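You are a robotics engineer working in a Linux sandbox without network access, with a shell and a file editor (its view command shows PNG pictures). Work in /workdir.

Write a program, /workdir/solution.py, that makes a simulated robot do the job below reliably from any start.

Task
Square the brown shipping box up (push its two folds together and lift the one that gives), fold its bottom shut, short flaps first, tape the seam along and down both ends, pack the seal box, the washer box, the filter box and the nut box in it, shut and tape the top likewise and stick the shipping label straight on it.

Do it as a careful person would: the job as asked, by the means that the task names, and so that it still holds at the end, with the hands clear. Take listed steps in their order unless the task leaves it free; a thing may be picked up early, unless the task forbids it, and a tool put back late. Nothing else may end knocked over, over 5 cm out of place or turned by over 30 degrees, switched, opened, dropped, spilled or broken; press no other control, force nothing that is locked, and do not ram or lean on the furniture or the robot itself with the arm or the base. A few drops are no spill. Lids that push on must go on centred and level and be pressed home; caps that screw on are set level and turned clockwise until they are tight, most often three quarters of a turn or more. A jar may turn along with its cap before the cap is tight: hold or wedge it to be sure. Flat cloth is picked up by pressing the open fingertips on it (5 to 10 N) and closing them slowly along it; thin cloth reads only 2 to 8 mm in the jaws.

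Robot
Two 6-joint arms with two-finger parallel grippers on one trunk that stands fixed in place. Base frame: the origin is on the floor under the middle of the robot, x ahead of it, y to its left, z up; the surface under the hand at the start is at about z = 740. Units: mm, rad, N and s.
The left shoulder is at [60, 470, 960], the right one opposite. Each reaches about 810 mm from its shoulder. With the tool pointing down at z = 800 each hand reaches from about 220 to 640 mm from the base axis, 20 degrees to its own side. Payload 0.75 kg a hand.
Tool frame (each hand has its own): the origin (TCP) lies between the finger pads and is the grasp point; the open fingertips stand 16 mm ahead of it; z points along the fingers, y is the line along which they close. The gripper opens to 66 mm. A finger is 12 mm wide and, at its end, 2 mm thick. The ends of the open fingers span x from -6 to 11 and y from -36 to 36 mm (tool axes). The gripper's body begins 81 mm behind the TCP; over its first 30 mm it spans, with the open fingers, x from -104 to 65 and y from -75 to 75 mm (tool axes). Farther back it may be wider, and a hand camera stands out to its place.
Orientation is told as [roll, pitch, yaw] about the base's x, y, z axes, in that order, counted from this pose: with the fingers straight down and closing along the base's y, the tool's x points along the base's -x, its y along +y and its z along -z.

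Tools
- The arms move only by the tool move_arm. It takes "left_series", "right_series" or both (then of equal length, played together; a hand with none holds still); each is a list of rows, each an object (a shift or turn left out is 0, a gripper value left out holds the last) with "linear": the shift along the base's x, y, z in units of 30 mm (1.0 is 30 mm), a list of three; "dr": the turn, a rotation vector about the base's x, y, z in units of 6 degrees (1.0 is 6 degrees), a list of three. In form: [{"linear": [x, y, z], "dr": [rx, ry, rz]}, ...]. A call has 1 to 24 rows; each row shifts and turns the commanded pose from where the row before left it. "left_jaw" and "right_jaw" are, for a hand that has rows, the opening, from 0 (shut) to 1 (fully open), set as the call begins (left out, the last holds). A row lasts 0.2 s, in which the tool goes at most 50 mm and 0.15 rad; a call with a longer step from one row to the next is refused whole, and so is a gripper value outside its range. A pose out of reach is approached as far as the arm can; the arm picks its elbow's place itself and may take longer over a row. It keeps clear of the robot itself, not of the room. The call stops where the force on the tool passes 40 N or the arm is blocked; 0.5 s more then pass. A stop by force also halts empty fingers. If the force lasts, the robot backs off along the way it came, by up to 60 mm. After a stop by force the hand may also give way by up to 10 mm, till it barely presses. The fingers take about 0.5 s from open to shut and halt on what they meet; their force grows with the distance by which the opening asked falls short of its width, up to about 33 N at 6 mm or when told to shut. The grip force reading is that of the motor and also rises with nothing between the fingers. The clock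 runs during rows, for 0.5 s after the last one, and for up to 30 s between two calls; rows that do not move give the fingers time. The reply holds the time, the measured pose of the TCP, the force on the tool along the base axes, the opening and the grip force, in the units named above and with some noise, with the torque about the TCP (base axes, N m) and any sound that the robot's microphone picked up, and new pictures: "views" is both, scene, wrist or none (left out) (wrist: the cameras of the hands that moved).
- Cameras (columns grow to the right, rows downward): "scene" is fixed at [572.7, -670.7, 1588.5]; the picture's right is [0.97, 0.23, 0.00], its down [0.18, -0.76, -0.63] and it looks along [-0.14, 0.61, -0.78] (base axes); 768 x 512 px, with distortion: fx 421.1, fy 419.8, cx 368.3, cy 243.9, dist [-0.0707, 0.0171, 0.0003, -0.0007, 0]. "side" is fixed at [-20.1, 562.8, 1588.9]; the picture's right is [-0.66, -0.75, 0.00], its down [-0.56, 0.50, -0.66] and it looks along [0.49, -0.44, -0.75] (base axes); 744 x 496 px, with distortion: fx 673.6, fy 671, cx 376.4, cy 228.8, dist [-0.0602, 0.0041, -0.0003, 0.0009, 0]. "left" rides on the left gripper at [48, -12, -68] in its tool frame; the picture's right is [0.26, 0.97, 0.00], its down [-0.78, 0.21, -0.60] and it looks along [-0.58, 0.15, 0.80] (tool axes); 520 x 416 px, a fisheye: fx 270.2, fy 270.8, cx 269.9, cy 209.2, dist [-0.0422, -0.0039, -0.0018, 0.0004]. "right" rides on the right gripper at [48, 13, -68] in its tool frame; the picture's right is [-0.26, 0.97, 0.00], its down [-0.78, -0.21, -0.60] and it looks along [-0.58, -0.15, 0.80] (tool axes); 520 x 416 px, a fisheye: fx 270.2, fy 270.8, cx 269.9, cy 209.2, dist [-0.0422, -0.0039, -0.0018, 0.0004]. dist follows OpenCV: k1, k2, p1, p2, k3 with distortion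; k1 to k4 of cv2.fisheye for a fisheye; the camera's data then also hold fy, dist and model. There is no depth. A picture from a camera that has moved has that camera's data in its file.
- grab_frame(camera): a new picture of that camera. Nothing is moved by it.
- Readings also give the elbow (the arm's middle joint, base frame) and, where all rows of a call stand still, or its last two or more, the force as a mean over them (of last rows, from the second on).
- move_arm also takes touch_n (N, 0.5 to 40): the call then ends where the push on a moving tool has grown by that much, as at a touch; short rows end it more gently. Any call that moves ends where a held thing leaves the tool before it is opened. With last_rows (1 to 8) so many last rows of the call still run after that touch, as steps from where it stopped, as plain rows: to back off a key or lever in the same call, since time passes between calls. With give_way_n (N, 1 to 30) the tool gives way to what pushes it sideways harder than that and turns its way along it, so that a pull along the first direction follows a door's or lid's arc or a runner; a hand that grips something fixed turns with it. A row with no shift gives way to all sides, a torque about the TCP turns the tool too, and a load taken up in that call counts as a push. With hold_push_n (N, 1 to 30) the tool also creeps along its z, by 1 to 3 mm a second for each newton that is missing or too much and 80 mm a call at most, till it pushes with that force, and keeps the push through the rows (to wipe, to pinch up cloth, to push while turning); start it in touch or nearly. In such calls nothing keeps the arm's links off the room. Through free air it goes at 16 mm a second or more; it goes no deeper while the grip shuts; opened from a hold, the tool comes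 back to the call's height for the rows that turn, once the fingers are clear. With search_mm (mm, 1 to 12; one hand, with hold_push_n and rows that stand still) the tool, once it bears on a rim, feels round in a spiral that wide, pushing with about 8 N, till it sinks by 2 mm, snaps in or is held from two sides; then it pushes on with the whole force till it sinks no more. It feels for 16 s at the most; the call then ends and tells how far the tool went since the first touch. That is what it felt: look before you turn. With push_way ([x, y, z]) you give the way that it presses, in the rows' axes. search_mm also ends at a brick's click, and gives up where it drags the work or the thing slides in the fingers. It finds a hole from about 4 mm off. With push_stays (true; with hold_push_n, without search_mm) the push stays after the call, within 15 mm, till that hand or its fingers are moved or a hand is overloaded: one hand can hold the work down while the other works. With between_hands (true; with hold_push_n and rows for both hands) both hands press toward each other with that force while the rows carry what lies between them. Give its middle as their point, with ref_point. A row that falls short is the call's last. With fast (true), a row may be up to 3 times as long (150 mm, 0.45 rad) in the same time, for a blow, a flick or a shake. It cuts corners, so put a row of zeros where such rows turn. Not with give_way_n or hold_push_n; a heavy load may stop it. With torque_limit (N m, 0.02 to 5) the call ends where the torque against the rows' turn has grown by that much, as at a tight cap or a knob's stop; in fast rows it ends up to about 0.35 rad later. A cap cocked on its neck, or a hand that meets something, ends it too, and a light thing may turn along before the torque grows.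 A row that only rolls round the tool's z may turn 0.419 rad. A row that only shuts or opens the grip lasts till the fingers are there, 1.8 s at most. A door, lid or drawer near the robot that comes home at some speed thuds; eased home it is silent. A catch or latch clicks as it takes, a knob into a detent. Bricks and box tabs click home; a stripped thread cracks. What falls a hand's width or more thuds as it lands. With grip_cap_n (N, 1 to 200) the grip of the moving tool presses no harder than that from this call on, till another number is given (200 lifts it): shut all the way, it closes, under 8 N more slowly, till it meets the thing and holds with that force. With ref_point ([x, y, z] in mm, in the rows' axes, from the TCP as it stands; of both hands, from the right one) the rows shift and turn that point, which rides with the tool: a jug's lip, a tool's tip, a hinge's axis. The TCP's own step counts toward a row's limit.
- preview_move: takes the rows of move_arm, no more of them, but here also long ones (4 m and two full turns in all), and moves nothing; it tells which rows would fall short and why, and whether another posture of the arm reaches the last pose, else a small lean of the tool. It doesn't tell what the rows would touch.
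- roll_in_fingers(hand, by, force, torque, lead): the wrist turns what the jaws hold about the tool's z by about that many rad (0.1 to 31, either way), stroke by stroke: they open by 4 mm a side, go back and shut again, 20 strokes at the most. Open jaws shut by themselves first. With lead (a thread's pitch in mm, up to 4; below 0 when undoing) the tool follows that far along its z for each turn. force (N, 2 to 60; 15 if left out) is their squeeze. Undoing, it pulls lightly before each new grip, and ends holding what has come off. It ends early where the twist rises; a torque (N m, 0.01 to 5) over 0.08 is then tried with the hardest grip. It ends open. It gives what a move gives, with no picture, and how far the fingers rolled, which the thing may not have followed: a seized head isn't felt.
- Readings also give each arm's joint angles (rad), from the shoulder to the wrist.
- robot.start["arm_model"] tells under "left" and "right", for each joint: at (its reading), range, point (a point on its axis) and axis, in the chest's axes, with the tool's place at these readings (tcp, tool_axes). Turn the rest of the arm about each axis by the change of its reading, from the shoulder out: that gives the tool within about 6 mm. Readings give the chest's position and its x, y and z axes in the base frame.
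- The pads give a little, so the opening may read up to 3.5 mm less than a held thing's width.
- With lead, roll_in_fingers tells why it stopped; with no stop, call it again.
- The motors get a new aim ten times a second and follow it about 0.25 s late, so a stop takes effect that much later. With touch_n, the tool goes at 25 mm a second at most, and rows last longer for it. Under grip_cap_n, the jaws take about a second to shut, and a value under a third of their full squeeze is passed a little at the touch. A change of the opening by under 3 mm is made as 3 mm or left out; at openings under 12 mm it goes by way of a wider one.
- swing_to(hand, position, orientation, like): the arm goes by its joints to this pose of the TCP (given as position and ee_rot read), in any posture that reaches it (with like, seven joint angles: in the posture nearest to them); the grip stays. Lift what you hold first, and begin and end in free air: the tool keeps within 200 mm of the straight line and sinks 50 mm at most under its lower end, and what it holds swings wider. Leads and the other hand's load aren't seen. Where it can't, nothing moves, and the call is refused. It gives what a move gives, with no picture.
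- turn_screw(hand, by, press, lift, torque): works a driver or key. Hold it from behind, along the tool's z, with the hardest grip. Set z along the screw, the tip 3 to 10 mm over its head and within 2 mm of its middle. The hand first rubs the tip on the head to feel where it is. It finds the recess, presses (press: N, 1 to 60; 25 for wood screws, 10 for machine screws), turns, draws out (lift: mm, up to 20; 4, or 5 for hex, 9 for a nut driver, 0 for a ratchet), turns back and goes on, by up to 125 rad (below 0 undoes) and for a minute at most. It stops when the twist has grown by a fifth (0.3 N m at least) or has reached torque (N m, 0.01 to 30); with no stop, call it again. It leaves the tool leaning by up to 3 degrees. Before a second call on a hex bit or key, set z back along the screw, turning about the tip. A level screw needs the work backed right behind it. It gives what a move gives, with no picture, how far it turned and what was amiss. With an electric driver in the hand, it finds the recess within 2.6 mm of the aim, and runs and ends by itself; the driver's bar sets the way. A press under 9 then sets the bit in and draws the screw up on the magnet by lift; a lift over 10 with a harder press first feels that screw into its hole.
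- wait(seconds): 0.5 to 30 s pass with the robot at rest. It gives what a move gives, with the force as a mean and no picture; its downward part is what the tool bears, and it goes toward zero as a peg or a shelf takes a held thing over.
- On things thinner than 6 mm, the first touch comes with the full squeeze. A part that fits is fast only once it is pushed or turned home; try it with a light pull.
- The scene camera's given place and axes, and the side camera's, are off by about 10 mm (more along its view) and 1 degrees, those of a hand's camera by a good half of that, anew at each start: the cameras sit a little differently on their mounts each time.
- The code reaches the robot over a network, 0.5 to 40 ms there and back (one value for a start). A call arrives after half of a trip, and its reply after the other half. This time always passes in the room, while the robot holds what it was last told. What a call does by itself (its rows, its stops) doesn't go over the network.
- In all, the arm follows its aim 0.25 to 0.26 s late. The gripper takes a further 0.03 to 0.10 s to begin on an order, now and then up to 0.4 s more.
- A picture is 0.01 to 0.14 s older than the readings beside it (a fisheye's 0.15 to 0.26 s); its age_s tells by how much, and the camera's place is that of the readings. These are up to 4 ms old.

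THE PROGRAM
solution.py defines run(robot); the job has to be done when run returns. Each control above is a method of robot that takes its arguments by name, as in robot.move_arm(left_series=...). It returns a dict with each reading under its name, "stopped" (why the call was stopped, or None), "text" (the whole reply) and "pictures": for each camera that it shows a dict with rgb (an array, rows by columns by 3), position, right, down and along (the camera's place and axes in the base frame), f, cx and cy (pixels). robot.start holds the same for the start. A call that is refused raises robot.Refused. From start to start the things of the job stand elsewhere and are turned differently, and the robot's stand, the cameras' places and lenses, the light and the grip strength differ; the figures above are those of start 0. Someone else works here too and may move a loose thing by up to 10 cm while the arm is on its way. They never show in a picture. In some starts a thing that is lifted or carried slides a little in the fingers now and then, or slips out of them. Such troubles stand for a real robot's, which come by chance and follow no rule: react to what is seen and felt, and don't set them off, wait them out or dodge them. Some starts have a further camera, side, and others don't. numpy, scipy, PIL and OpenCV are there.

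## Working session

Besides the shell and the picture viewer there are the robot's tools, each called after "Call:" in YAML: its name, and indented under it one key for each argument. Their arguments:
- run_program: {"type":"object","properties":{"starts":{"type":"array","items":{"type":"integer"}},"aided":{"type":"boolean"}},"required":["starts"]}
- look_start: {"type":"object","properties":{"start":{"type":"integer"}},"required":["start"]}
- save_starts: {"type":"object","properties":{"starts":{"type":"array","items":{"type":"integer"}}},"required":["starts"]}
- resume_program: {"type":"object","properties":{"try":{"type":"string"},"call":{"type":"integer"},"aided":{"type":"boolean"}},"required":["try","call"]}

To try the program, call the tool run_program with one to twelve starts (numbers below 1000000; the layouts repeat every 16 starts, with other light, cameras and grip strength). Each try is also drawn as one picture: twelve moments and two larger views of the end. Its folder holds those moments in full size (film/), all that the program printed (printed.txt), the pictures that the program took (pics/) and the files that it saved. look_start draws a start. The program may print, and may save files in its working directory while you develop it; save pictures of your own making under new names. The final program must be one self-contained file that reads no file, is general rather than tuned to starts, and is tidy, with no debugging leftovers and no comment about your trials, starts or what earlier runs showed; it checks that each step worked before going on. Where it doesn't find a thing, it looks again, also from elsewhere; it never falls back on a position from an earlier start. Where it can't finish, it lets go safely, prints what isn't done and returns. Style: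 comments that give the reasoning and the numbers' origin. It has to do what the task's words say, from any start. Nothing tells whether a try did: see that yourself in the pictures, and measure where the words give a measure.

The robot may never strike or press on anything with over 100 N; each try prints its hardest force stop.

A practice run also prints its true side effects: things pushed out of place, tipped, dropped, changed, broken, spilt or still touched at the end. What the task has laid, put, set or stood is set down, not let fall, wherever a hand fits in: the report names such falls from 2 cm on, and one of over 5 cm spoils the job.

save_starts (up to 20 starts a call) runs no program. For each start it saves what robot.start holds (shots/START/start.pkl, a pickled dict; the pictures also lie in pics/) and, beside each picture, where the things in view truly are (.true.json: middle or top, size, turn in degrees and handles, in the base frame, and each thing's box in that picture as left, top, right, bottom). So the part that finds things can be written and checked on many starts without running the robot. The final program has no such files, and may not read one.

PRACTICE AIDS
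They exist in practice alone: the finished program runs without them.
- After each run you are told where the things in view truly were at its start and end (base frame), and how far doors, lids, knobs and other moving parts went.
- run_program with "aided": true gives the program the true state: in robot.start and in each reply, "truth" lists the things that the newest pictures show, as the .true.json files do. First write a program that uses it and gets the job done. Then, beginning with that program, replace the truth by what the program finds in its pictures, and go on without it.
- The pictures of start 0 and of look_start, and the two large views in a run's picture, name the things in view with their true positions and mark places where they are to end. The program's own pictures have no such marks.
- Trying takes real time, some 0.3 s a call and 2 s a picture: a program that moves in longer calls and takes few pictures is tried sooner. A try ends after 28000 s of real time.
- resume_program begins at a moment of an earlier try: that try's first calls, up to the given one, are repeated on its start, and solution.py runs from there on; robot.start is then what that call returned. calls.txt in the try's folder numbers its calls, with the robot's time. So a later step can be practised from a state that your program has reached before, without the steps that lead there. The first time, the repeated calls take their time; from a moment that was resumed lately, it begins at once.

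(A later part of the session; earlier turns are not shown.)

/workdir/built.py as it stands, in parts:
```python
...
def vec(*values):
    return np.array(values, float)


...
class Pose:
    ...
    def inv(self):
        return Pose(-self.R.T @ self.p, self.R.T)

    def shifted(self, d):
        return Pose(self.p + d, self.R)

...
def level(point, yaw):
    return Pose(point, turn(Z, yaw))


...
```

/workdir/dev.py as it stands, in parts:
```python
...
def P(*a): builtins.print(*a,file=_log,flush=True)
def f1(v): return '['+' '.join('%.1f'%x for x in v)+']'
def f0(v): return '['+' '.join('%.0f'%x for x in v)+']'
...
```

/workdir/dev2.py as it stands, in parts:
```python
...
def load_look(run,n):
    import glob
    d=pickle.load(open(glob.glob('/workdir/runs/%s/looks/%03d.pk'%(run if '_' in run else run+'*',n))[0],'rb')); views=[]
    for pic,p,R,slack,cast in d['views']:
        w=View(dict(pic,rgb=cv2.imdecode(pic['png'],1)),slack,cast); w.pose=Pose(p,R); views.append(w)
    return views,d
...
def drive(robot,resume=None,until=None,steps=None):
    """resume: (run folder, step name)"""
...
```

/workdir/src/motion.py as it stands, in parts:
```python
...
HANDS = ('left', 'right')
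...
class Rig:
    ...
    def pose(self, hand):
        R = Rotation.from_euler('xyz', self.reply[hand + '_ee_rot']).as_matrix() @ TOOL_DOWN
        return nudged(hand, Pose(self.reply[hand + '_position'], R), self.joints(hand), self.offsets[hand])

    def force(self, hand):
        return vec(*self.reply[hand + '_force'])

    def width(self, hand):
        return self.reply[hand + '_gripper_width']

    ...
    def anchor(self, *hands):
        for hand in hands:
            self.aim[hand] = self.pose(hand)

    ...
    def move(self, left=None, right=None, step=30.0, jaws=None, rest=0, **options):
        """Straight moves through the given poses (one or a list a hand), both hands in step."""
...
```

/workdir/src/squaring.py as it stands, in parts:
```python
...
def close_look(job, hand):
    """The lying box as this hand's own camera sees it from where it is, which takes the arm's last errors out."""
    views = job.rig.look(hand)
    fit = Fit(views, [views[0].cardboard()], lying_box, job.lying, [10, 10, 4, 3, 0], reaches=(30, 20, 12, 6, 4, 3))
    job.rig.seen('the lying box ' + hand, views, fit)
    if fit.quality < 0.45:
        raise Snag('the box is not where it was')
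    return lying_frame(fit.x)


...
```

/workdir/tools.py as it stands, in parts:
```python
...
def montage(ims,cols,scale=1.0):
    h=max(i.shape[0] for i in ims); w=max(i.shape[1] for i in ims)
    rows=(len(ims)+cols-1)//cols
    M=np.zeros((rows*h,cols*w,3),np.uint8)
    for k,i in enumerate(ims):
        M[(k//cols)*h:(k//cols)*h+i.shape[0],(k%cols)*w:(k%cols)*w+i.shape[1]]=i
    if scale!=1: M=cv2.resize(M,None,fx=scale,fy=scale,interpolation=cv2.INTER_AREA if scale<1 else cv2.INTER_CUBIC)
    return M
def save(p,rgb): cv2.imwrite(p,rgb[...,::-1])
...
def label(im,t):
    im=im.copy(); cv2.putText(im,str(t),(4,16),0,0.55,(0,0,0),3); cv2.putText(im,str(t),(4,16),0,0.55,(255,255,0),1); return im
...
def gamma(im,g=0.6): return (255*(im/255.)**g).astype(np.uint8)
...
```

```bash
cd /workdir && for d in runs/085_* runs/084_*; do echo $d; sed -n '/=== square_box/,/=== stand_up/p' $d/log.txt | grep -v '^flat\|  in \|rest' | cut -c1-130 | sed 's/the lying box//' | tail -9; done | head -150; ls old tmp | head -80
```

```text
runs/085_start100
runs/085_start101
runs/085_start102
runs/085_start103
runs/085_start104
runs/085_start105
runs/085_start106
runs/085_start107
runs/085_start108
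runs/085_start109
runs/085_start110
runs/085_start111
runs/084_start17
  see#8  q0.96 n256 [396 5 740 13 2] | [388 7 742] y-77.0 t0 c2 
  see#9  q0.97 n259 [480 69 740 -0 2] | [472 70 742] y-90.0 t0 c2 
  see#10  left q0.83 n45 [482 72 739 -1 2] | [472 70 742] y-90.0 t0 c2 
  see#11  right q0.81 n108 [490 64 740 -2 2] | [483 65 742] y-92.0 t0 c2 
lifted 100 left 3.1 l e[6 -6 11] F[-2 3 11] r e[3 0 -4] F[-5 -7 0] [487 73 742] y-89.0 t0 c99 
  see#12  q0.85 n105 [497 76 740 1 47] | [487 73 742] y-89.0 t0 c48 
deep l e[5 -6 8] F[-0 1 8] r e[6 -3 -2] F[-7 -10 5] [488 81 742] y-89.0 t0 c135 
  see#13  q0.80 n97 [496 82 740 1 92] | [488 83 742] y-89.0 t0 c92 
=== stand_up t153 n102
runs/084_start18
   SHORT ('clamp_flap', 102) ['left hand out of reach, approached as fa:row 1 (row 1: joint 2 at its end (1 is at the shoulder); s
   SHORT ('press_down', 86) ['left hand out of reach, approached as fa:row 1 (row 1: joint 2 at its end (1 is at the shoulder); sh
  see#28  q0.82 n103 [324 -93 740 60 37] | [321 -95 742] y-31.0 t0 c36 
   STOP ('swing_wall', 120) stopped in row 24 (right hand): the arm was blocked (hand on something {'right': '[20 32 82 37 84 -41]
   SHORT ('withdraw', 44) ['left hand out of reach, approached as fa:row 1 (row 1: joint 2 at its end (1 is at the shoulder); sho'
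   SHORT ('withdraw', 45) ['left hand out of reach, approached as fa:row 3 (row 3: the arm is stretched; short by 25.0 mm and 0.0'
   SHORT ('see_corner', 159) ['left hand out of reach, approached as fa:row 1 (row 1: joint 2, 5 at its end (1 is at the shoulder)
  see#29  q0.85 n207 [309 -64 740 70 34] | [308 -63 742] y-21.0 t0 c33 
TROUBLE the box could not be squared up
runs/084_start19
  see#11  left q0.82 n49 [481 60 740 -3 2] | [479 66 742] y-92.0 t0 c2 
  see#12  left q0.81 n50 [492 56 740 -5 2] | [491 64 742] y-94.0 t0 c2 
  see#13  right q0.84 n102 [499 54 740 -6 2] | [498 61 742] y-96.0 t0 c2 
lifted 100 left 3.1 l e[8 -5 11] F[0 2 8] r e[4 -1 -7] F[-5 -6 -0] [501 77 742] y-90.0 t0 c96 rb=2
  see#14  q0.85 n104 [504 71 740 -1 46] | [501 77 742] y-90.0 t0 c46 
deep l e[8 -4 11] F[1 2 8] r e[5 -5 -2] F[-10 -15 6] [502 79 742] y-89.0 t0 c135 
  see#15  q0.84 n74 [505 75 740 0 94] | [503 81 742] y-88.0 t0 c93 
  see#16  q0.77 n95 [506 75 740 1 94] | [503 81 742] y-88.0 t0 c93 
=== stand_up t198 n143
runs/084_start20
  see#9  q0.96 n233 [478 86 740 1 2] | [476 86 742] y-89.0 t0 c2 
  see#10  left q0.85 n51 [477 87 740 1 2] | [476 86 742] y-89.0 t0 c2 
  see#11  right q0.84 n98 [482 85 740 0 2] | [482 87 742] y-90.0 t0 c2 
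lifted 100 left 3.2 l e[7 -3 11] F[-3 3 12] r e[6 1 -5] F[-4 -5 0] [486 93 742] y-88.0 t0 c100 
  see#12  q0.86 n99 [489 94 740 2 49] | [486 93 742] y-88.0 t0 c50 
deep l e[10 -1 11] F[1 4 10] r e[9 -4 -0] F[-10 -15 7] [489 99 742] y-86.0 t0 c135 
  see#13  q0.82 n74 [492 98 740 4 94] | [489 100 742] y-86.0 t0 c93 
  see#14  q0.76 n91 [491 99 740 4 93] | [489 100 742] y-86.0 t0 c93 
=== stand_up t159 n105
runs/084_start22
  see#13  q0.96 n265 [484 159 740 -4 2] | [481 152 742] y-95.0 t0 c2 
  see#14  left q0.79 n45 [485 161 740 -4 2] | [481 152 742] y-95.0 t0 c2 
  see#15  right q0.87 n104 [490 159 740 -5 2] | [487 153 742] y-96.0 t0 c2 lb=-2
lifted 100 left 3.1 l e[8 -2 10] F[-2 4 12] r e[4 -1 -8] F[-6 -8 0] [492 160 742] y-93.0 t0 c99 
  see#16  q0.74 n84 [496 167 740 -3 48] | [492 160 742] y-93.0 t0 c48 
deep l e[9 -2 10] F[-1 2 10] r e[8 -3 1] F[3 0 8] [492 161 742] y-93.0 t0 c135 
  see#17  q0.74 n85 [498 168 740 -3 93] | [493 161 742] y-93.0 t0 c93 
  see#18  q0.80 n175 [497 169 740 -2 93] | [493 161 742] y-93.0 t0 c93 
=== stand_up t215 n157
runs/084_start25
  see#9  q0.96 n215 [478 27 740 3 2] | [481 25 742] y-87.0 t0 c2 
  see#10  left q0.87 n48 [476 29 741 2 2] | [] yNone tNone c2 
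  see#11  right q0.84 n102 [483 23 741 3 2] | [] yNone tNone c2 
lifted 100 left 3.0 l e[12 -1 12] F[1 1 6] r e[-4 13 11] F[-8 -3 10] [] yNone tNone c97 rb=3
  see#12  q0.86 n100 [489 56 740 14 46] | [] yNone tNone c47 
deep l e[12 -2 12] F[2 1 6] r e[6 -7 0] F[-11 -12 5] [] yNone tNone c135 
  see#13  q0.78 n81 [489 53 740 14 93] | [491 50 742] y-76.0 t0 c93 
  see#14  q0.82 n169 [488 51 740 14 92] | [490 50 742] y-76.0 t0 c92 
=== stand_up t161 n108
old:
dev.py
exp1.py
exp2.py
exp3.py
exp4.py
exp5.py
src1
turning_halfturn.py

tmp:
__pycache__
a.png
a.py
a1.py
a2.py
a3.py
b.png
b.py
c.py
cal1.py
design.py
driver.py
ds.py
feas.py
fr.py
fr2.py
lay.py
layouts.pk
m.py
m0.png
m1.png
m2.py
q1.py
t1.py
tapeview.py
v.png
v.py
v1.png
v2.png
w1.py
w2.py
w3.py
w4.pk
w4.py
w5.py
```

View /workdir/runs/092_start130/film.png

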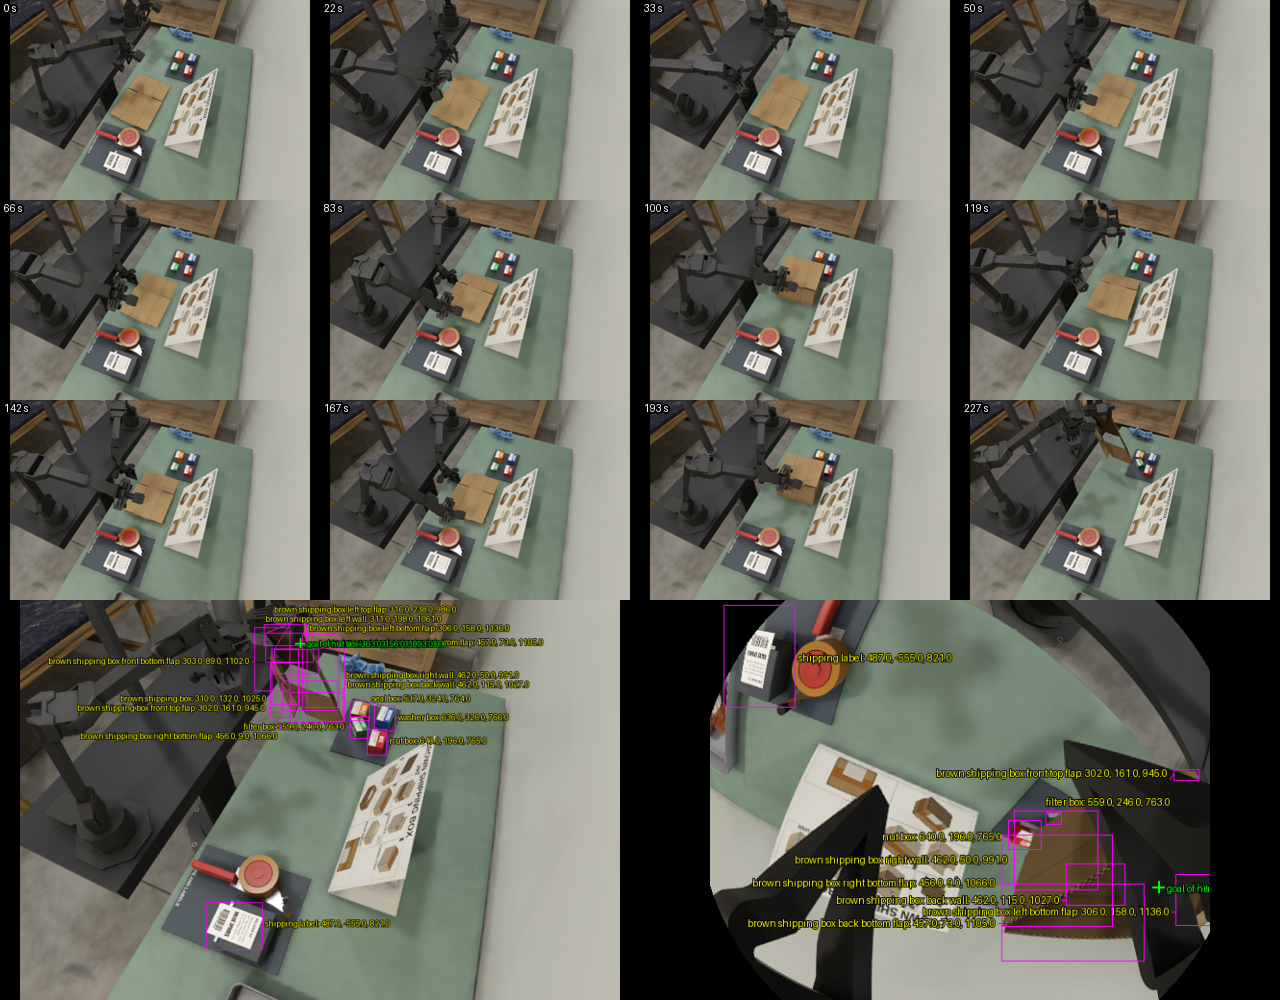

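```bash
cd /workdir && cat tools.py | head -60; cat show.py; grep -n "" runs/092_start130/calls.txt | sed -n 145,170p | cut -c1-220; ls runs/092_start130/pics | tail -12
```

```text
import json,pickle,sys
import numpy as np, cv2
def load(n): return pickle.load(open(f'/workdir/shots/{n}/start.pkl','rb'))
def truth(n):
    out={}
    import glob
    for f in glob.glob(f'/workdir/shots/{n}/pics/*.true.json'):
        for t in json.load(open(f))['things']: out.setdefault(t['name'],t)
    return out
def montage(ims,cols,scale=1.0):
    h=max(i.shape[0] for i in ims); w=max(i.shape[1] for i in ims)
    rows=(len(ims)+cols-1)//cols
    M=np.zeros((rows*h,cols*w,3),np.uint8)
    for k,i in enumerate(ims):
        M[(k//cols)*h:(k//cols)*h+i.shape[0],(k%cols)*w:(k%cols)*w+i.shape[1]]=i
    if scale!=1: M=cv2.resize(M,None,fx=scale,fy=scale,interpolation=cv2.INTER_AREA if scale<1 else cv2.INTER_CUBIC)
    return M
def save(p,rgb): cv2.imwrite(p,rgb[...,::-1])
def rd(p): return cv2.imread(p)[...,::-1].copy()
def label(im,t):
    im=im.copy(); cv2.putText(im,str(t),(4,16),0,0.55,(0,0,0),3); cv2.putText(im,str(t),(4,16),0,0.55,(255,255,0),1); return im
sys.path.insert(0,'/workdir/src')
from geo import *
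def plane_view(cam,o,u,v,w,h,s):
    """o: top-left, u: right dir, v: down dir, s px/mm"""
    a,b=np.meshgrid(np.arange(int(w*s))/s,np.arange(int(h*s))/s)
    return cam.resample(np.asarray(o,float)+a[...,None]*np.asarray(u,float)+b[...,None]*np.asarray(v,float))
def grid(im,s,x0,y0,sx=1,sy=1,d=20):
    im=im.copy(); o=im.copy()
    for k in range(0,int(im.shape[1]/s)+1,d):
        cv2.line(o,(int(k*s),0),(int(k*s),im.shape[0]),(0,255,255),1); cv2.putText(im,str(x0+sx*k),(int(k*s)+2,12),0,0.4,(255,255,0),1); cv2.putText(o,str(x0+sx*k),(int(k*s)+2,12),0,0.4,(255,255,0),1)
    for k in range(0,int(im.shape[0]/s)+1,d):
        cv2.line(o,(0,int(k*s)),(im.shape[1],int(k*s)),(0,255,255),1); cv2.putText(im,str(y0+sy*k),(2,int(k*s)+12),0,0.4,(255,255,0),1); cv2.putText(o,str(y0+sy*k),(2,int(k*s)+12),0,0.4,(255,255,0),1)
    return cv2.addWeighted(im,0.7,o,0.3,0)
def gamma(im,g=0.6): return (255*(im/255.)**g).astype(np.uint8)
def marks(view,fit,v=0,s=1.0,crop=None):
    im=cv2.resize(gamma(view.rgb,0.75),None,fx=s,fy=s,interpolation=cv2.INTER_CUBIC)
    for uv,rim,good,tr in zip(*fit.marks[v]):
        if np.abs(uv).max()<5000: cv2.circle(im,tuple(np.round(((uv+.5)*s-.5)*16).astype(int)),20,((0,255,0) if rim else (0,255,255)) if good else ((255,0,0) if rim else (255,0,255)),-1,cv2.LINE_AA,4)
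    return im
import sys,glob,json
from tools import *
# usage: show.py run cam idxs(comma, negative ok) [crop x0,y0,x1,y1] [scale] [cols]
run=glob.glob('/workdir/runs/'+sys.argv[1]+'*')[0] if '_' not in sys.argv[1] else '/workdir/runs/'+sys.argv[1]
fs=sorted(glob.glob(run+'/pics/*_%s.png'%sys.argv[2]),key=lambda f:int(f.split('/')[-1].split('_')[0]))
idx=range(len(fs)) if sys.argv[3]=='all' else [int(i) for i in sys.argv[3].split(',')]
ims=[]
for i in idx:
    im=rd(fs[i])
    if len(sys.argv)>4 and sys.argv[4]!='-':
        x0,y0,x1,y1=map(int,sys.argv[4].split(',')); im=im[y0:y1,x0:x1]
    s=float(sys.argv[5]) if len(sys.argv)>5 else 1
    if s!=1: im=cv2.resize(im,None,fx=s,fy=s,interpolation=cv2.INTER_CUBIC if s>1 else cv2.INTER_AREA)
    ims.append(label(gamma(im,0.8),fs[i].split('/')[-1][:-4]))
cols=int(sys.argv[6]) if len(sys.argv)>6 else max(1,min(len(ims),1400//ims[0].shape[1]))
save('/workdir/tmp/v.png',montage(ims,cols))
145:145 169.6 s move_arm
146:146 170.9 s move_arm
147:147 172.1 s move_arm
148:148 172.8 s move_arm
149:149 174.0 s move_arm
150:150 175.7 s move_arm
151:151 177.5 s move_arm
152:152 179.6 s move_arm
153:153 182.2 s move_arm
154:154 192.7 s wait
155:155 198.0 s move_arm
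156:156 199.8 s move_arm
157:157 201.1 s move_arm
158:158 203.7 s move_arm
159:159 204.7 s wait
160:160 204.7 s grab_frame
161:161 206.8 s move_arm
162:162 208.2 s move_arm
163:163 210.1 s move_arm
164:164 212.3 s move_arm
165:165 213.3 s wait
166:166 213.3 s grab_frame
167:167 213.4 s grab_frame
168:168 216.5 s move_arm
169:169 217.5 s wait
170:170 217.5 s grab_frame
199_left.json
199_left.png
200_right.json
200_right.png
203_left.json
203_left.png
204_right.json
204_right.png
207_left.json
207_left.png
208_right.json
208_right.png
```

```bash
cd /workdir && cat src/seeing.py; sed -n '/=== square_box/,$p' runs/092_start131/log.txt | cut -c1-150; sed -n '/=== square_box/,$p' runs/092_start143/log.txt | cut -c1-150
```

```text
from scipy.optimize import least_squares
from boxwork import *


def within_reach(hand, pose, spare=20.0):
    short = max(0, spare - joints_for(hand, pose)[1])
    return pose.shifted(short * unit(SHOULDER[hand] - pose @ vec(0, 0, -HAND)))


def vantage(hand, target, distance, azimuth, dip, roll=0.0):
    """The hand placed so that its camera has the target in the upper half of the picture, clear of the fingers."""
    R = hand_axes(azimuth, dip, roll)
    ray = R @ MOUNT[hand].R @ unit([0, -0.22, 1])
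    return within_reach(hand, Pose(np.asarray(target, float) - distance * ray - R @ MOUNT[hand].p, R))


OPEN = {'left': 66, 'right': 66}
# Azimuth, dip and roll of the looks at the flat box that tell most about the joints' zero points.
CALIBRATION_LOOKS = {'left': ((-60, 55, -90), (-80, 55, 0), (-100, 65, 0), (-20, 55, 90)),
                     'right': ((20, 55, -90), (100, 65, 0), (80, 55, 45), (80, 55, 135))}
FLAT = 2.0
# Logarithms of red and of blue over green of brown board; what a camera shows beyond that is its colour cast.
CARDBOARD = vec(0.2, -0.36)


def lying_frame(values):
    return Pose(values[:3], turn(Z, values[3]))


def flat_middle(values):
    return lying_frame(values) @ vec(0, -INNER_W, 8)


def sight(rig, hands, target, examine, what, distance=370, dip=72):
    """Looks at the target from up to four places, until `examine` finds the thing in the pictures."""
    for swing, farther, steeper in ((18, 0, 0), (-8, 70, 8), (30, -20, -8), (5, 140, 14)):
        with suppress(Snag):
            rig.travel(**{h: vantage(h, target, distance + farther, azimuth_of(target - SHOULDER[h]) - SIDE[h] * swing,
                                     min(dip + steeper, 88)) for h in hands}, jaws={h: 66 for h in hands})
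        views = rig.look(*hands)
        fit = examine(views)
        rig.seen(what, views, fit)
        if fit.quality > 0.7:
            return fit
    raise Trouble(what + ' was not found')


def find_flat_box(rig):
    def examine(views):
        paints = [view.cardboard() for view in views]
        start = likeliest(views, paints, lying_box, vec(450, 75, TABLE, 0, FLAT), vec(180, 260, 0, 45, 0))
        return Fit(views, paints, lying_box, start, [50, 50, 0, 20, 0], reaches=(30, 20, 12, 6, 4, 3))

    return sight(rig, HANDS, vec(440, 0, TABLE), examine, 'the flat box', 420).x


def fit_lying_box(views, guess):
    guesses = [np.r_[guess[:4], corner] for corner in (guess[4], 88, 48, FLAT, 68, 25, 130, 110)]
    return locate(views, [view.cardboard() for view in views], lying_box, guesses, [30, 30, 0, 10, 15], [130, 130, 0, 35, 0])


def see_lying_box(rig, guess, hands=HANDS):
    return sight(rig, hands, flat_middle(guess), lambda views: fit_lying_box(views, guess), 'the lying box', 400).x


def find_table_edge(rig):
    """The x at which the table's green begins in front of the robot, with the hands over the table."""
    x, y = np.meshgrid(np.arange(120, 420, 3.0), np.arange(-220, 220, 10.0))
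    points = np.stack([x, y, np.full_like(x, TABLE)], -1)
    green = np.max([sample(view.table(), view.project(points)) for view in rig.look(*HANDS)], 0)
    begins = cv2.blur(green, (5, 1)) > 0.6
    if begins.any(1).sum() < 8:
        raise Trouble('the table was not found')
    return np.percentile(x[0, begins.argmax(1)][begins.any(1)], 30)


GUN_MIDDLE = vec(-140, 50, 0)


def fit_gun(views, guess):
    """The gun lying on its mat: the fit, and the pose of its roller."""
    for view in views:
        # The mat is as dark as the fingers, but here they hide little.
        view.known = np.ones_like(view.known)
    middle, parts = guess @ Pose(GUN_MIDDLE), [(p - GUN_MIDDLE, yaw, half) for p, yaw, half in GUN]
    fit = locate(views, [view.warm() for view in views], rigid(parts, middle), [np.zeros(6)], [30, 30, 1, 0, 0, 10],
                 [170, 200, 0, 0, 0, 50], enough=0.75)
    return fit, adjusted(middle, fit.x) @ Pose(-GUN_MIDDLE)


def see_gun(rig, guess, distance):
    fit = sight(rig, ['right'], guess @ GUN_MIDDLE, lambda views: fit_gun(views, guess)[0], 'the tape gun', distance, 78)
    return adjusted(guess @ Pose(GUN_MIDDLE), fit.x) @ Pose(-GUN_MIDDLE)


def calibrate(rig, flat):
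    """The joints' zero points are off by a degree or two and the cameras by millimetres. The fingertips show how each
    camera sits, and the flat box, seen from eight sides, shows the joints' errors. Returns the box, or None if the
    looks disagree because it was moved meanwhile."""
    looks, pictures, tints = [], {h: [] for h in HANDS}, {h: [] for h in HANDS}
    for k in range(4):
        rig.travel(**{h: vantage(h, flat_middle(flat), 330, *CALIBRATION_LOOKS[h][k]) for h in HANDS}, jaws=OPEN)
        for hand, view in zip(HANDS, rig.look(*HANDS)):
            view.slack *= 3
            fit = Fit([view], [view.cardboard()], lying_box, flat, np.zeros(5), reaches=(30, 20, 12, 6, 4, 3))
            pictures[hand].append(view)
            if fit.quality > 0.7:
                looks.append((hand, rig.pose(hand), rig.joints(hand), fit.poses[0], np.linalg.cholesky(fit.information).T))
                uv = view.project(flat_middle(flat) + 60 * CORNERS[None] * [1, 2, 0], fit.poses[0])
                tints[hand].append([np.median(sample(tint, uv)) for tint in (view.red, view.blue)])
    if min(sum(look[0] == h for look in looks) for h in HANDS) < 3:
        return None
    mounts = {}
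    for hand, views in pictures.items():
        # In the mean of the pictures the fingers stay dark and everything behind them is grey.
        view = views[0].showing(np.mean([v.rgb for v in views], 0), (6.0, 0.6))
        view.pose = MOUNT[hand]
        fit = Fit([view], [ramp(view.light, 85, 55)], finger_edges(66), [0], [0], reaches=(30, 20, 12, 6, 3))
        mounts[hand] = fit.poses[0], np.linalg.cholesky(fit.information).T
    size = np.r_[np.tile(np.r_[np.radians([0.6, 0.4, 0.5, 1.5, 1.5, 2.5]), 5, 5, 5, np.radians([0.6] * 3)], 2), 30, 30, 5]

    def unpack(u):
        p = u * size
        return {'left': p[:12], 'right': p[12:24]}, flat + [p[24], p[25], 0, p[26], 0]

    def misfit(u):
        arms, box = unpack(u)
        back, rows = lying_frame(flat) @ lying_frame(box).inv(), []
        for hand, pose, q, seen, weight in looks:
            eye = back @ nudged(hand, pose, q, arms[hand][:6]) @ corrected(mounts[hand][0], arms[hand][6:])
            rows.append(weight @ np.r_[eye.p - seen.p, rotvec(eye.R @ seen.R.T)])
        return np.concatenate(rows + [mounts[h][1] @ arms[h][6:] for h in HANDS] + [u])

    result = least_squares(misfit, np.zeros(27), loss='soft_l1', f_scale=2)
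    arms, box = unpack(result.x)
    rig.note('calibration n %d chi %.2f' % (len(looks), np.sqrt(np.mean(result.fun ** 2))), *[np.degrees(arms[h][:6]) for h in HANDS])
    if np.sqrt(np.mean(result.fun ** 2)) > 2:
        return None
    for hand in HANDS:
        rig.offsets[hand] = rig.offsets[hand] + arms[hand][:6]
        rig.mount[hand] = corrected(mounts[hand][0], arms[hand][6:])
        rig.cast[hand] = np.median(tints[hand], 0) - CARDBOARD
    rig.slack = (1.5, 0.3)
    rig.anchor(*HANDS)
    return box


class Box:
    """The standing box: pose of its top's middle (x towards the right arm's end), corner angle, and the angles by
    which the flaps above (left, right, near, far) and below are folded inward."""

    def __init__(self, top, corner, flaps, under):
        self.top, self.corner, self.flaps, self.under = top, corner, np.array(flaps, float), under
        self.left, self.right, self.near, self.far = self.flaps


def fit_box(views, box, states):
    paints, shape = [view.cardboard() for view in views], standing_box(box.top, box.under)
    guesses = [np.r_[np.zeros(6), box.corner, flaps] for flaps in states + (box.flaps,)]
    return locate(views, paints, shape, guesses, [20, 20, 1.5, 1, 1, 8, 4] + [25] * 4, [120, 120, 0, 0, 0, 35, 0] + [0] * 4)


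def see_box(job, *states, hands=HANDS):
    """Measures the standing box. Its flaps stand as they did before, or about as in one of the states."""
    rig, box = job.rig, job.box
    rig.rise(box.top.p[2] + 115, *hands)
    x = sight(rig, hands, box.top.p, lambda views: fit_box(views, box, states), 'the box').x
    top = adjusted(box.top, x)
    job.box = Box(level(top.p, azimuth_of(top.R[:, 0])), x[6], x[7:], box.under)
    rig.note('   top', job.box.top.p, azimuth_of(top.R[:, 0]))
    return job.box
=== square_box t30 n28
  see#8 the lying box q0.96 n266 [447 43 740 -21 2] | [445 51 742] y-110.0 t0 c2 
flat [447.3 43.4 740.0 -20.5 2.3] [472.0 54.6 740.0 -3.0 2.3]
  see#9 the lying box q0.96 n198 [478 59 740 -5 3] | [476 67 742] y-94.0 t0 c2 
flat [477.9 58.6 740.0 -5.2 2.8] [477.9 58.6 740.0 -3.0 2.8]
  see#10 the lying box left q0.86 n42 [479 60 739 -5 3] | [476 67 742] y-94.0 t0 c2 
  rest [-119.1 -22.2 3.2]
  see#11 the lying box right q0.87 n111 [484 55 739 -5 3] | [481 64 742] y-95.0 t0 c2 
  in [-74.4 -257.3 2.1]
lifted 100 left 3.3 l e[5 -4 11] F[-4 5 11] r e[2 3 -6] F[-4 -5 0] [495 79 742] y-88.0 t0 c98 rb=2
  see#12 the lying box q0.86 n118 [499 72 740 1 24] | [495 79 742] y-88.0 t0 c25 bb=2
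  see#13 the lying box q0.83 n159 [496 71 740 1 25] | [495 79 742] y-88.0 t0 c25 bb=2
  see#14 the lying box q0.83 n160 [497 72 740 1 25] | [495 79 742] y-88.0 t0 c25 bb=2
flat [497.1 71.6 740.0 0.9 24.7] [478.0 71.6 740.0 0.9 24.7]
  see#15 the lying box q0.95 n198 [478 81 740 1 10] | [475 90 742] y-88.0 t0 c9 
flat [478.3 81.5 740.0 1.2 9.7] [478.0 81.5 740.0 1.2 9.7]
  see#16 the lying box left q0.80 n39 [480 84 737 1 10] | [475 90 742] y-88.0 t0 c9 
  rest [-118.9 -23.3 3.2]
  see#17 the lying box right q0.75 n91 [480 81 741 2 10] | [477 89 742] y-87.0 t0 c10 
  in [-75.4 -257.1 2.1]
lifted 100 left 3.1 l e[3 -8 11] F[-3 3 12] r e[5 -1 -7] F[-5 -6 1] [491 102 742] y-81.0 t0 c98 
  see#18 the lying box q0.79 n101 [496 94 740 7 24] | [491 102 742] y-81.0 t0 c24 bb=2
  see#19 the lying box q0.20 n41 [504 164 740 -14 89] | [386 196 872] y-57.0 t71 c35 bb=-2 fb=-5 ft=2
  see#20 the lying box q0.11 n25 [624 199 740 -6 135] | [307 132 957] y-30.0 t68 c40 fb=-4
  see#21 the lying box q0.22 n38 [527 230 740 -59 98] | [419 231 857] y-61.0 t69 c45 fb=-2 ft=-51 lt=4
  see#22 the lying box q0.20 n46 [671 37 740 4 65] | [295 191 1059] y-34.0 t68 c40 fb=-4 ft=-26
TROUBLE the lying box was not found
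=== square_box t30 n28
  see#8 the lying box q0.97 n255 [487 -33 740 -16 2] | [489 -34 742] y-106.0 t0 c2 
flat [486.7 -33.2 740.0 -15.8 2.1] [478.0 -33.2 740.0 -3.0 2.1]
  see#9 the lying box q0.97 n183 [483 -30 740 -5 2] | [486 -30 742] y-95.0 t0 c2 
flat [483.1 -29.8 740.0 -4.8 2.1] [478.0 -29.8 740.0 -3.0 2.1]
  see#10 the lying box left q0.90 n45 [482 -31 740 -4 2] | [486 -30 742] y-95.0 t0 c2 
  rest [-118.8 -22.9 3.2]
  see#11 the lying box right q0.84 n97 [489 -32 740 -5 2] | [491 -33 742] y-96.0 t0 c2 
  in [-75.2 -257.6 1.7]
lifted 100 left 3.1 l e[5 -5 13] F[-2 5 10] r e[3 -2 -5] F[-4 -5 2] [507 -16 742] y-88.0 t0 c96 rb=2
  see#12 the lying box q0.85 n110 [505 -15 740 1 24] | [507 -17 742] y-88.0 t0 c24 bb=2
  see#13 the lying box q0.81 n194 [504 -15 740 2 24] | [507 -17 742] y-88.0 t0 c24 bb=2
  see#14 the lying box q0.82 n198 [504 -15 740 2 24] | [507 -17 742] y-88.0 t0 c24 bb=2
flat [504.0 -15.1 740.0 1.7 23.9] [478.0 -15.1 740.0 1.7 23.9]
  see#15 the lying box q0.95 n185 [481 -7 740 -0 9] | [484 -7 742] y-91.0 t0 c8 
flat [480.9 -6.6 740.0 -0.5 8.8] [478.0 -6.6 740.0 -0.5 8.8]
  see#16 the lying box left q0.80 n41 [483 -5 738 -0 9] | [484 -7 742] y-91.0 t0 c8 
  rest [-120.4 -23.0 3.4]
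  see#17 the lying box right q0.71 n82 [482 -7 740 -0 9] | [485 -8 742] y-91.0 t0 c9 
  in [-75.1 -258.2 2.9]
lifted 100 left 3.4 l e[2 -6 13] F[-4 3 10] r e[5 -1 -6] F[-4 -5 1] [500 9 742] y-84.0 t0 c96 
  see#18 the lying box q0.94 n116 [498 10 740 6 24] | [500 9 742] y-84.0 t0 c24 bb=2
  see#19 the lying box q0.90 n207 [497 10 740 6 24] | [500 9 742] y-84.0 t0 c24 bb=2
  see#20 the lying box q0.88 n204 [497 10 740 6 24] | [500 9 742] y-84.0 t0 c24 bb=2
flat [496.7 10.1 740.0 6.2 23.9] [478.0 10.1 740.0 2.0 23.9]
  see#21 the lying box q0.95 n195 [479 17 740 0 9] | [483 16 742] y-90.0 t0 c8 
flat [479.1 16.8 740.0 0.3 9.0] [478.0 16.8 740.0 0.3 9.0]
  see#22 the lying box left q0.80 n40 [482 21 738 -1 9] | [483 16 742] y-90.0 t0 c8 
  rest [-119.4 -23.7 3.4]
  see#23 the lying box right q0.83 n69 [485 16 742 1 9] | [486 15 742] y-90.0 t0 c10 
  in [-77.9 -256.7 1.5]
lifted 100 left 3.2 l e[3 -6 12] F[-2 4 9] r e[6 1 -1] F[-4 -3 1] [500 32 742] y-83.0 t0 c24 
  see#24 the lying box q0.91 n109 [498 33 740 7 20] | [500 32 742] y-83.0 t0 c20 
  see#25 the lying box q0.85 n198 [496 33 740 7 20] | [500 32 742] y-83.0 t0 c20 
  see#26 the lying box q0.85 n197 [496 33 740 7 20] | [500 32 742] y-83.0 t0 c20 
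flat [496.5 33.2 740.0 7.5 19.8] [478.0 33.2 740.0 2.0 19.8]
  see#27 the lying box q0.88 n167 [475 33 740 1 8] | [479 33 742] y-89.0 t0 c8 
flat [475.0 33.2 740.0 1.1 7.7] [475.0 33.2 740.0 1.1 7.7]
  see#28 the lying box left q0.78 n39 [476 39 738 1 8] | [479 33 742] y-89.0 t0 c8 
  rest [-120.0 -24.6 3.2]
  see#29 the lying box right q0.81 n96 [479 32 741 1 8] | [482 30 742] y-89.0 t0 c8 
  in [-74.1 -256.9 2.8]
lifted 100 left 3.3 l e[3 -8 12] F[-2 5 9] r e[5 -3 -5] F[-4 -5 -0] [495 42 742] y-84.0 t1 c97 
  see#30 the lying box q0.94 n120 [492 43 740 6 24] | [495 42 742] y-84.0 t0 c25 bb=2
  see#31 the lying box q0.13 n27 [450 38 740 21 25] | [433 149 894] y-62.0 t62 c39 bb=-4 fb=-4 lb=-2 ft=18 lt=-11
  see#32 the lying box q0.07 n19 [640 -77 740 21 36] | [323 84 959] y-35.0 t67 c41 fb=-4 ft=5 lt=-2
  see#33 the lying box q0.16 n25 [569 191 740 -27 56] | [467 172 851] y-91.0 t57 c57 fb=-3 lb=-2 ft=5
  see#34 the lying box q0.14 n35 [631 -79 740 43 26] | [340 151 1042] y-59.0 t65 c52 fb=-3 ft=5
TROUBLE the lying box was not found
```

```bash
cd /workdir && cat > tmp/a.py <<'E'
from dev2 import *
from tools import *
ims=[]
for run,n in (('092_start130',18),('092_start130',19),('092_start143',31),('092_start131',19)):
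    views,d=load_look(run,n)
    for v in views: ims.append(label(gamma(v.rgb,0.7),'%s %d'%(run[-3:],n)))
save('tmp/v.png',montage(ims[:6],3))
E
./py tmp/a.py
```

```text
(no output)
```

View /workdir/tmp/v.png

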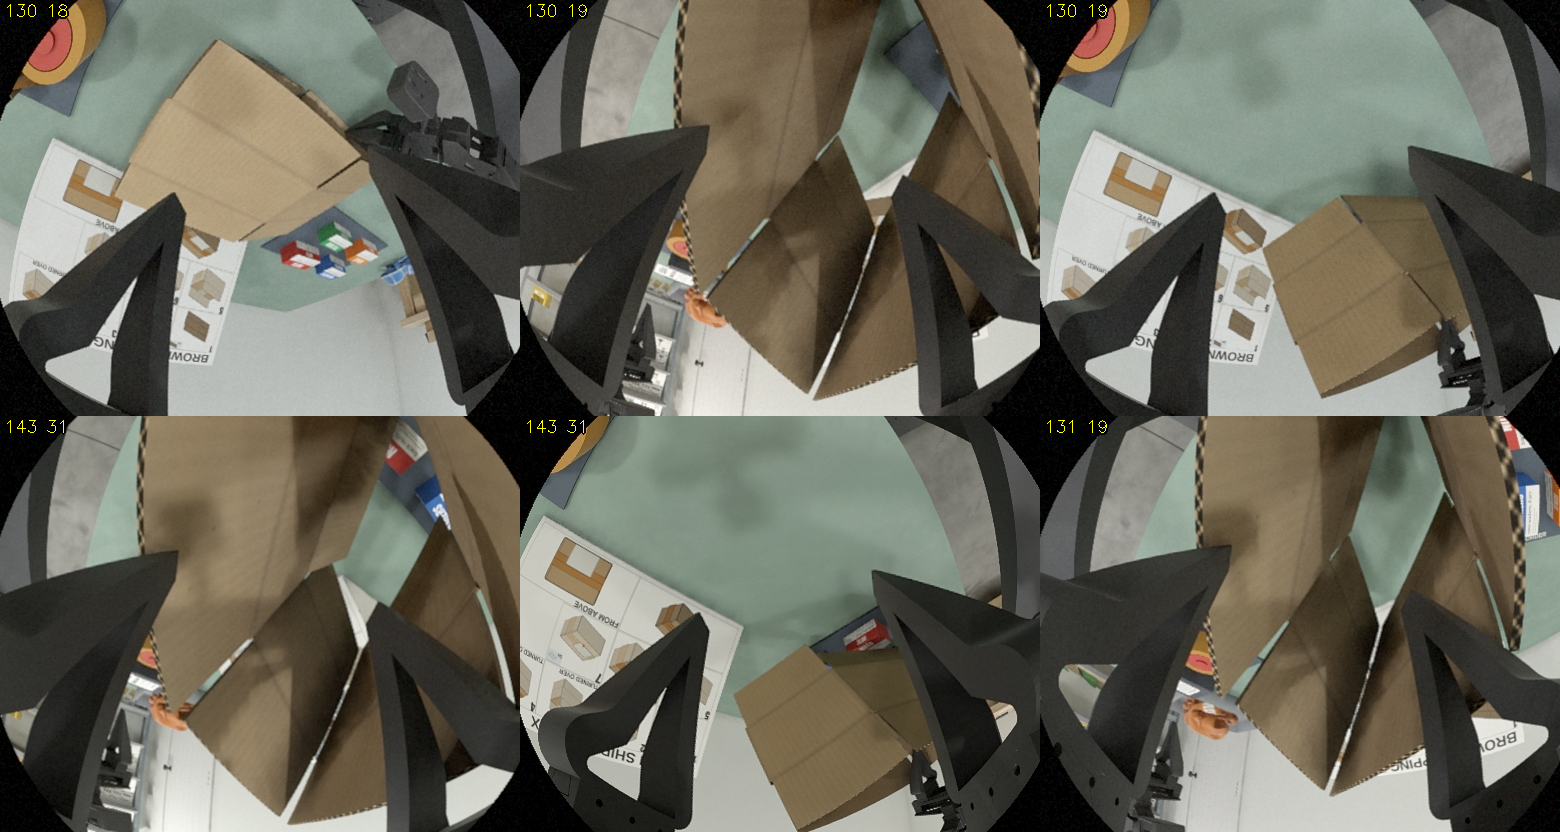

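```bash
cd /workdir && sed -n '/=== square_box/,$p' runs/084_start18/log.txt | cut -c1-150 | head -50; for r in 084_start17 084_start18 084_start19; do python3 - <<E
import json
L=open('/workdir/runs/$r/calls.txt').read().split('\n'); print(L[:3])
E
done; ls runs/084_start18 old/src1; grep -n "def lift_fold" -A28 old/src1/*.py | cut -c1-170
```

```text
=== square_box t30 n28
  see#8 the lying box q0.93 n189 [432 -61 740 -3 2] | [431 -61 742] y-94.0 t0 c2 
flat [432.2 -61.1 740.0 -3.4 2.0] [472.0 -23.6 740.0 -3.0 2.0]
  see#9 the lying box q0.94 n212 [476 -21 740 -2 2] | [474 -22 742] y-92.0 t0 c2 
flat [475.6 -21.3 740.0 -2.0 2.3] [475.6 -21.3 740.0 -2.0 2.3]
  see#10 the lying box left q0.83 n44 [474 -23 741 -2 2] | [474 -22 742] y-92.0 t0 c2 
  rest [-120.5 -23.1 3.3]
  see#11 the lying box right q0.90 n113 [483 -22 740 -4 2] | [482 -23 742] y-94.0 t0 c2 
  in [-77.4 -256.7 2.6]
lifted 100 left 0.1 l e[3 -6 10] F[2 2 5] r e[0 11 9] F[-9 -3 9] [488 -3 743] y-86.0 t1 c96 
  see#12 the lying box q0.81 n173 [347 -126 740 59 32] | [346 -125 742] y-31.0 t0 c32 
   SHORT ('open_up', 171) ['left hand out of reach, approached as fa:row 9 (row 9: the arm is stretched; short by 11.0 mm and 0.0']
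   SHORT ('clamp_flap', 96) ['left hand out of reach, approached as fa:row 1 (row 1: the arm is stretched; short by 27.0 mm and 0.0']
   SHORT ('clamp_flap', 96) ['left hand out of reach, approached as fa:row 1 (row 1: the arm is stretched; short by 50.0 mm and 0.1']
   SHORT ('clamp_flap', 96) ['left hand out of reach, approached as fa:row 1 (row 1: the arm is stretched; short by 49.0 mm and 0.1']
   SHORT ('clamp_flap', 96) ['left hand out of reach, approached as fa:row 1 (row 1: the arm is stretched; short by 51.0 mm and 0.1']
  see#13 the lying box left q0.81 n35 [348 -125 740 59 32] | [346 -125 742] y-31.0 t0 c32 
   SHORT ('clamp_flap', 98) ['left hand out of reach, approached as fa:row 1 (row 1: the arm is stretched; short by 47.0 mm and 0.1']
   SHORT ('clamp_flap', 98) ['left hand out of reach, approached as fa:row 1 (row 1: the arm is stretched; short by 52.0 mm and 0.1']
   SHORT ('clamp_flap', 98) ['left hand out of reach, approached as fa:row 1 (row 1: the arm is stretched; short by 51.0 mm and 0.1']
   SHORT ('clamp_flap', 98) ['left hand out of reach, approached as fa:row 1 (row 1: the arm is stretched; short by 51.0 mm and 0.1']
   SHORT ('press_down', 86) ['left hand out of reach, approached as fa:row 1 (row 1: the arm is stretched; short by 47.0 mm and 0.1']
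   SHORT ('clamp_flap', 100) ['left hand out of reach, approached as fa:row 1 (row 1: joint 2 at its end (1 is at the shoulder); sho']
   SHORT ('clamp_flap', 102) ['left hand out of reach, approached as fa:row 1 (row 1: joint 2 at its end (1 is at the shoulder); sho']
   SHORT ('clamp_flap', 102) ['left hand out of reach, approached as fa:row 1 (row 1: joint 2 at its end (1 is at the shoulder); sho']
   SHORT ('clamp_flap', 102) ['left hand out of reach, approached as fa:row 1 (row 1: joint 2 at its end (1 is at the shoulder); sho']
   SHORT ('clamp_flap', 102) ['left hand out of reach, approached as fa:row 1 (row 1: joint 2 at its end (1 is at the shoulder); sho']
   SHORT ('clamp_flap', 102) ['left hand out of reach, approached as fa:row 1 (row 1: joint 2 at its end (1 is at the shoulder); sho']
   SHORT ('clamp_flap', 102) ['left hand out of reach, approached as fa:row 1 (row 1: joint 2 at its end (1 is at the shoulder); sho']
   SHORT ('clamp_flap', 102) ['left hand out of reach, approached as fa:row 1 (row 1: joint 2 at its end (1 is at the shoulder); sho']
   SHORT ('clamp_flap', 102) ['left hand out of reach, approached as fa:row 1 (row 1: joint 2 at its end (1 is at the shoulder); sho']
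   SHORT ('clamp_flap', 102) ['left hand out of reach, approached as fa:row 1 (row 1: joint 2 at its end (1 is at the shoulder); sho']
   SHORT ('clamp_flap', 102) ['left hand out of reach, approached as fa:row 1 (row 1: joint 2 at its end (1 is at the shoulder); sho']
   SHORT ('clamp_flap', 102) ['left hand out of reach, approached as fa:row 1 (row 1: joint 2 at its end (1 is at the shoulder); sho']
   SHORT ('clamp_flap', 102) ['left hand out of reach, approached as fa:row 1 (row 1: joint 2 at its end (1 is at the shoulder); sho']
   SHORT ('press_down', 86) ['left hand out of reach, approached as fa:row 1 (row 1: joint 2 at its end (1 is at the shoulder); sho']
  rest [63.6 108.1 5.5]
   SHORT ('release_flap', 114) ['left hand out of reach, approached as fa:row 1 (row 1: the arm is stretched; short by 19.0 mm and 0.0']
   SHORT ('clamp_flap', 96) ['left hand out of reach, approached as fa:row 1 (row 1: the arm is stretched; short by 31.0 mm and 0.0']
   SHORT ('clamp_flap', 96) ['left hand out of reach, approached as fa:row 1 (row 1: joint 2 at its end (1 is at the shoulder); sho']
   SHORT ('clamp_flap', 96) ['left hand out of reach, approached as fa:row 1 (row 1: the arm is stretched; short by 49.0 mm and 0.1']
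   SHORT ('clamp_flap', 96) ['left hand out of reach, approached as fa:row 1 (row 1: joint 2 at its end (1 is at the shoulder); sho']
  see#14 the lying box left q0.76 n31 [347 -125 739 59 32] | [346 -125 742] y-31.0 t0 c32 
   SHORT ('clamp_flap', 98) ['left hand out of reach, approached as fa:row 1 (row 1: joint 2 at its end (1 is at the shoulder); sho']
   SHORT ('clamp_flap', 98) ['left hand out of reach, approached as fa:row 1 (row 1: joint 2 at its end (1 is at the shoulder); sho']
   SHORT ('clamp_flap', 98) ['left hand out of reach, approached as fa:row 1 (row 1: joint 2 at its end (1 is at the shoulder); sho']
   SHORT ('clamp_flap', 98) ['left hand out of reach, approached as fa:row 1 (row 1: joint 2 at its end (1 is at the shoulder); sho']
   SHORT ('press_down', 86) ['left hand out of reach, approached as fa:row 1 (row 1: joint 2 at its end (1 is at the shoulder); sho']
   SHORT ('clamp_flap', 100) ['left hand out of reach, approached as fa:row 1 (row 1: joint 2 at its end (1 is at the shoulder); sho']
   SHORT ('clamp_flap', 102) ['left hand out of reach, approached as fa:row 1 (row 1: joint 2 at its end (1 is at the shoulder); sho']
['1 1.1 s wait', '2 3.6 s move_arm', '3 4.6 s wait']
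['1 1.1 s wait', '2 3.6 s move_arm', '3 4.7 s wait']
['1 1.1 s wait', '2 3.8 s move_arm', '3 4.8 s wait']
old/src1:
__pycache__
boxwork.py
closing.py
geo.py
motion.py
packing.py
seeing.py
shapes.py
taping.py
vision.py

runs/084_start18:
calls.txt
ck_square_box.pk
ck_survey.pk
film
film.png
log.txt
looks
pics
printed.txt
solution.py
```

```bash
cd /workdir && cat dev.py | head -60; cat > solution.py <<'E'
import sys
sys.path.insert(0,'/workdir')
from dev2 import *
from squaring import *
def st(job):
    rig=job.rig; rig.anchor(*HANDS)
    def tell(tag):
        r=rig.robot.grab_frame(camera='left'); rig.robot.grab_frame(camera='right'); I=rig.robot.T; b=I.get('brown shipping box'); 
        F=level([*b['centre'][:2],740],b['yaw']+90)
        P(tag,'tip',f1(F.inv()@(rig.pose('left')@vec(3,-2,16))),f1(rig.pose('left')@vec(3,-2,16)),b['centre'],b['yaw'],b['tilt'],'F',f0(rig.force('left')),'w',rig.width('left'))
    tell('start')
    rig.move(left=rig.pose('left').shifted(3*Z),step=5); tell('up3')
    for k in range(4):
        rig.move(left=rig.aim['left'].shifted(vec(-6.25,0,5)),step=10); tell('back')
    for k in range(2):
        rig.move(left=rig.aim['left'].shifted(vec(0,0,20)),step=10); tell('up')
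def run(robot):
    drive(robot,resume=('092_start130','square_box'),steps=[('x',st),('y',None)],until='y')
E
```

```text
import sys, pickle, os, builtins
sys.path.insert(0,'/workdir/src')
from motion import *
np.set_printoptions(precision=1,suppress=True,linewidth=200)
_log=open('log.txt','a') if os.path.exists('.link') else sys.stdout
def P(*a): builtins.print(*a,file=_log,flush=True)
def f1(v): return '['+' '.join('%.1f'%x for x in v)+']'
def f0(v): return '['+' '.join('%.0f'%x for x in v)+']'
def st(rig,tag='',hands=HANDS):
    for h in hands:
        m=rig.pose(h);c=rig.aim[h]
        P(tag,h[0],'t%.0f'%rig.reply['t'],f0(m.p),'e',f1(m.p-c.p),'%.1f'%np.degrees(np.linalg.norm(rotvec(m.R@c.R.T))),'F',f0(rig.force(h)),'w%.1f'%rig.width(h),'q5 %.2f'%rig.joints(h)[4])
    extra(rig)
def extra(rig):
    skip=('t:','left_','right_','chest','right joints','left joints')
    for l in rig.reply['text'].split('\n'):
        if not l.startswith(skip): P('   >>',l[:200])
def things(r): return {t['name'].replace('brown shipping box ',''):t for t in r.get('truth',[])}
def boxst(r,tag=''):
    T=things(r)
    nm=lambda k:(k[0]+'W' if k.endswith('wall') else k[0]+k.split()[1][0])
    s=' '.join('%s=%.0f'%(nm(k),T[k]['now']) for k in sorted(T,key=lambda k:nm(k)[1] if 'now' in T[k] else '') if 'now' in T[k])
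    b=T.get('brown shipping box',{})
    P('   BOX',tag,b.get('centre'),b.get('yaw'),b.get('tilt'),s)
def save_state(rig,name='end',**more):
    pickle.dump(dict(aim={h:(rig.aim[h].p,rig.aim[h].R) for h in HANDS},lead=rig.lead,t=rig.reply['t'],more=more),open(name+'.pkl','wb'))
def load_state(rig,run,name='end'):
    s=pickle.load(open(f'/workdir/runs/{run}/{name}.pkl','rb'))
    rig.aim={h:Pose(*s['aim'][h]) for h in HANDS}; rig.lead=s['lead']
    return s['more']
def spat(az,dip,sgn,w=66):
    z=heading(az,dip); up=heading(az,dip-90)
    return tool_axes(z,sgn*up), vec(2,-sgn*(w/2+1),16)
def boxpts(x0,x1,y0,y1,z0,z1): return [(x,y,z) for x in (x0,(x0+x1)/2,x1) for y in (y0,(y0+y1)/2,y1) for z in (z0,z1)]
BODY=np.array(boxpts(-20,20,-75,75,-107,-81)+boxpts(-32,22,-28,28,-140,-107)+boxpts(-30,30,-30,30,-230,-140)+boxpts(-30,30,-30,30,-200,-170)+boxpts(-110,-55,-25,25,-145,-98)+boxpts(42,66,-25,25,-92,-66),float)
def feas(hand,pose,bent=1):
    q,sp=joints_for(hand,pose,bent)
    W=pose@BODY
    plat=np.min(np.maximum(W[:,0]-170,W[:,2]-833))
    return 'q '+' '.join('%.2f'%v for v in q)+' lim %.2f spare %.0f plat %.0f low %.0f'%(min((q-JOINT_LOW).min(),(JOINT_HIGH-q).min()),sp,plat,W[:,2].min()-740)
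def rep(rig,tag,loc={}):
    P(tag,' '.join('%s %s F%s'%(h[0].upper(),f1(rig.pose(h)@loc[h]),f0(rig.force(h))) for h in loc)); extra(rig); bx(rig)
def bx(rig):
    T=things(rig.reply); b=T.get('brown shipping box',{})
    P('     ',b.get('centre'),b.get('yaw'),b.get('tilt'),' '.join('%s=%.0f'%(k[0]+k.split()[1][0],T[k]['now']) for k in sorted(T,key=lambda k:(k.split()+[''])[1]+k) if 'now' in T[k] and (abs(T[k]['now'])>.5)))
CAM={h:Pose([48,-12.5*SIDE[h],-68],Rotation.from_matrix(np.column_stack([[0.26*SIDE[h],0.966,0],[-0.776,0.207*SIDE[h],-0.596],[-0.576,0.154*SIDE[h],0.803]])).as_matrix()) for h in HANDS}
def view_pose(hand,eye,target,R):
    """tool of orientation R placed so that its camera is at eye"""
    return Pose(np.asarray(eye,float)-R@CAM[hand].p,R)
from boxwork import *
SPOT,SPOT_YAW=vec(395,-28),-32.0
def true_box(rig,look=True):
    if look:
        rig.robot.grab_frame(camera='side'); rig.robot.grab_frame(camera='scene'); rig.reply=rig.robot.wait(seconds=0.5)
    T=things(rig.reply); T['front wall']=T.get('brown shipping box')
    m={'front wall':(0,-76.75,0),'back wall':(0,76.75,0),'left wall':(111.75,0,0),'right wall':(-111.75,0,0)}
    for w,(x,y,h) in {'front':(0,-76.75,51),'back':(0,76.75,51),'left':(111.75,0,47),'right':(-111.75,0,47)}.items():
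        for e,s in (('top',1),('bottom',-1)):
            t=T.get(f'{w} {e} flap')
            if t:
```

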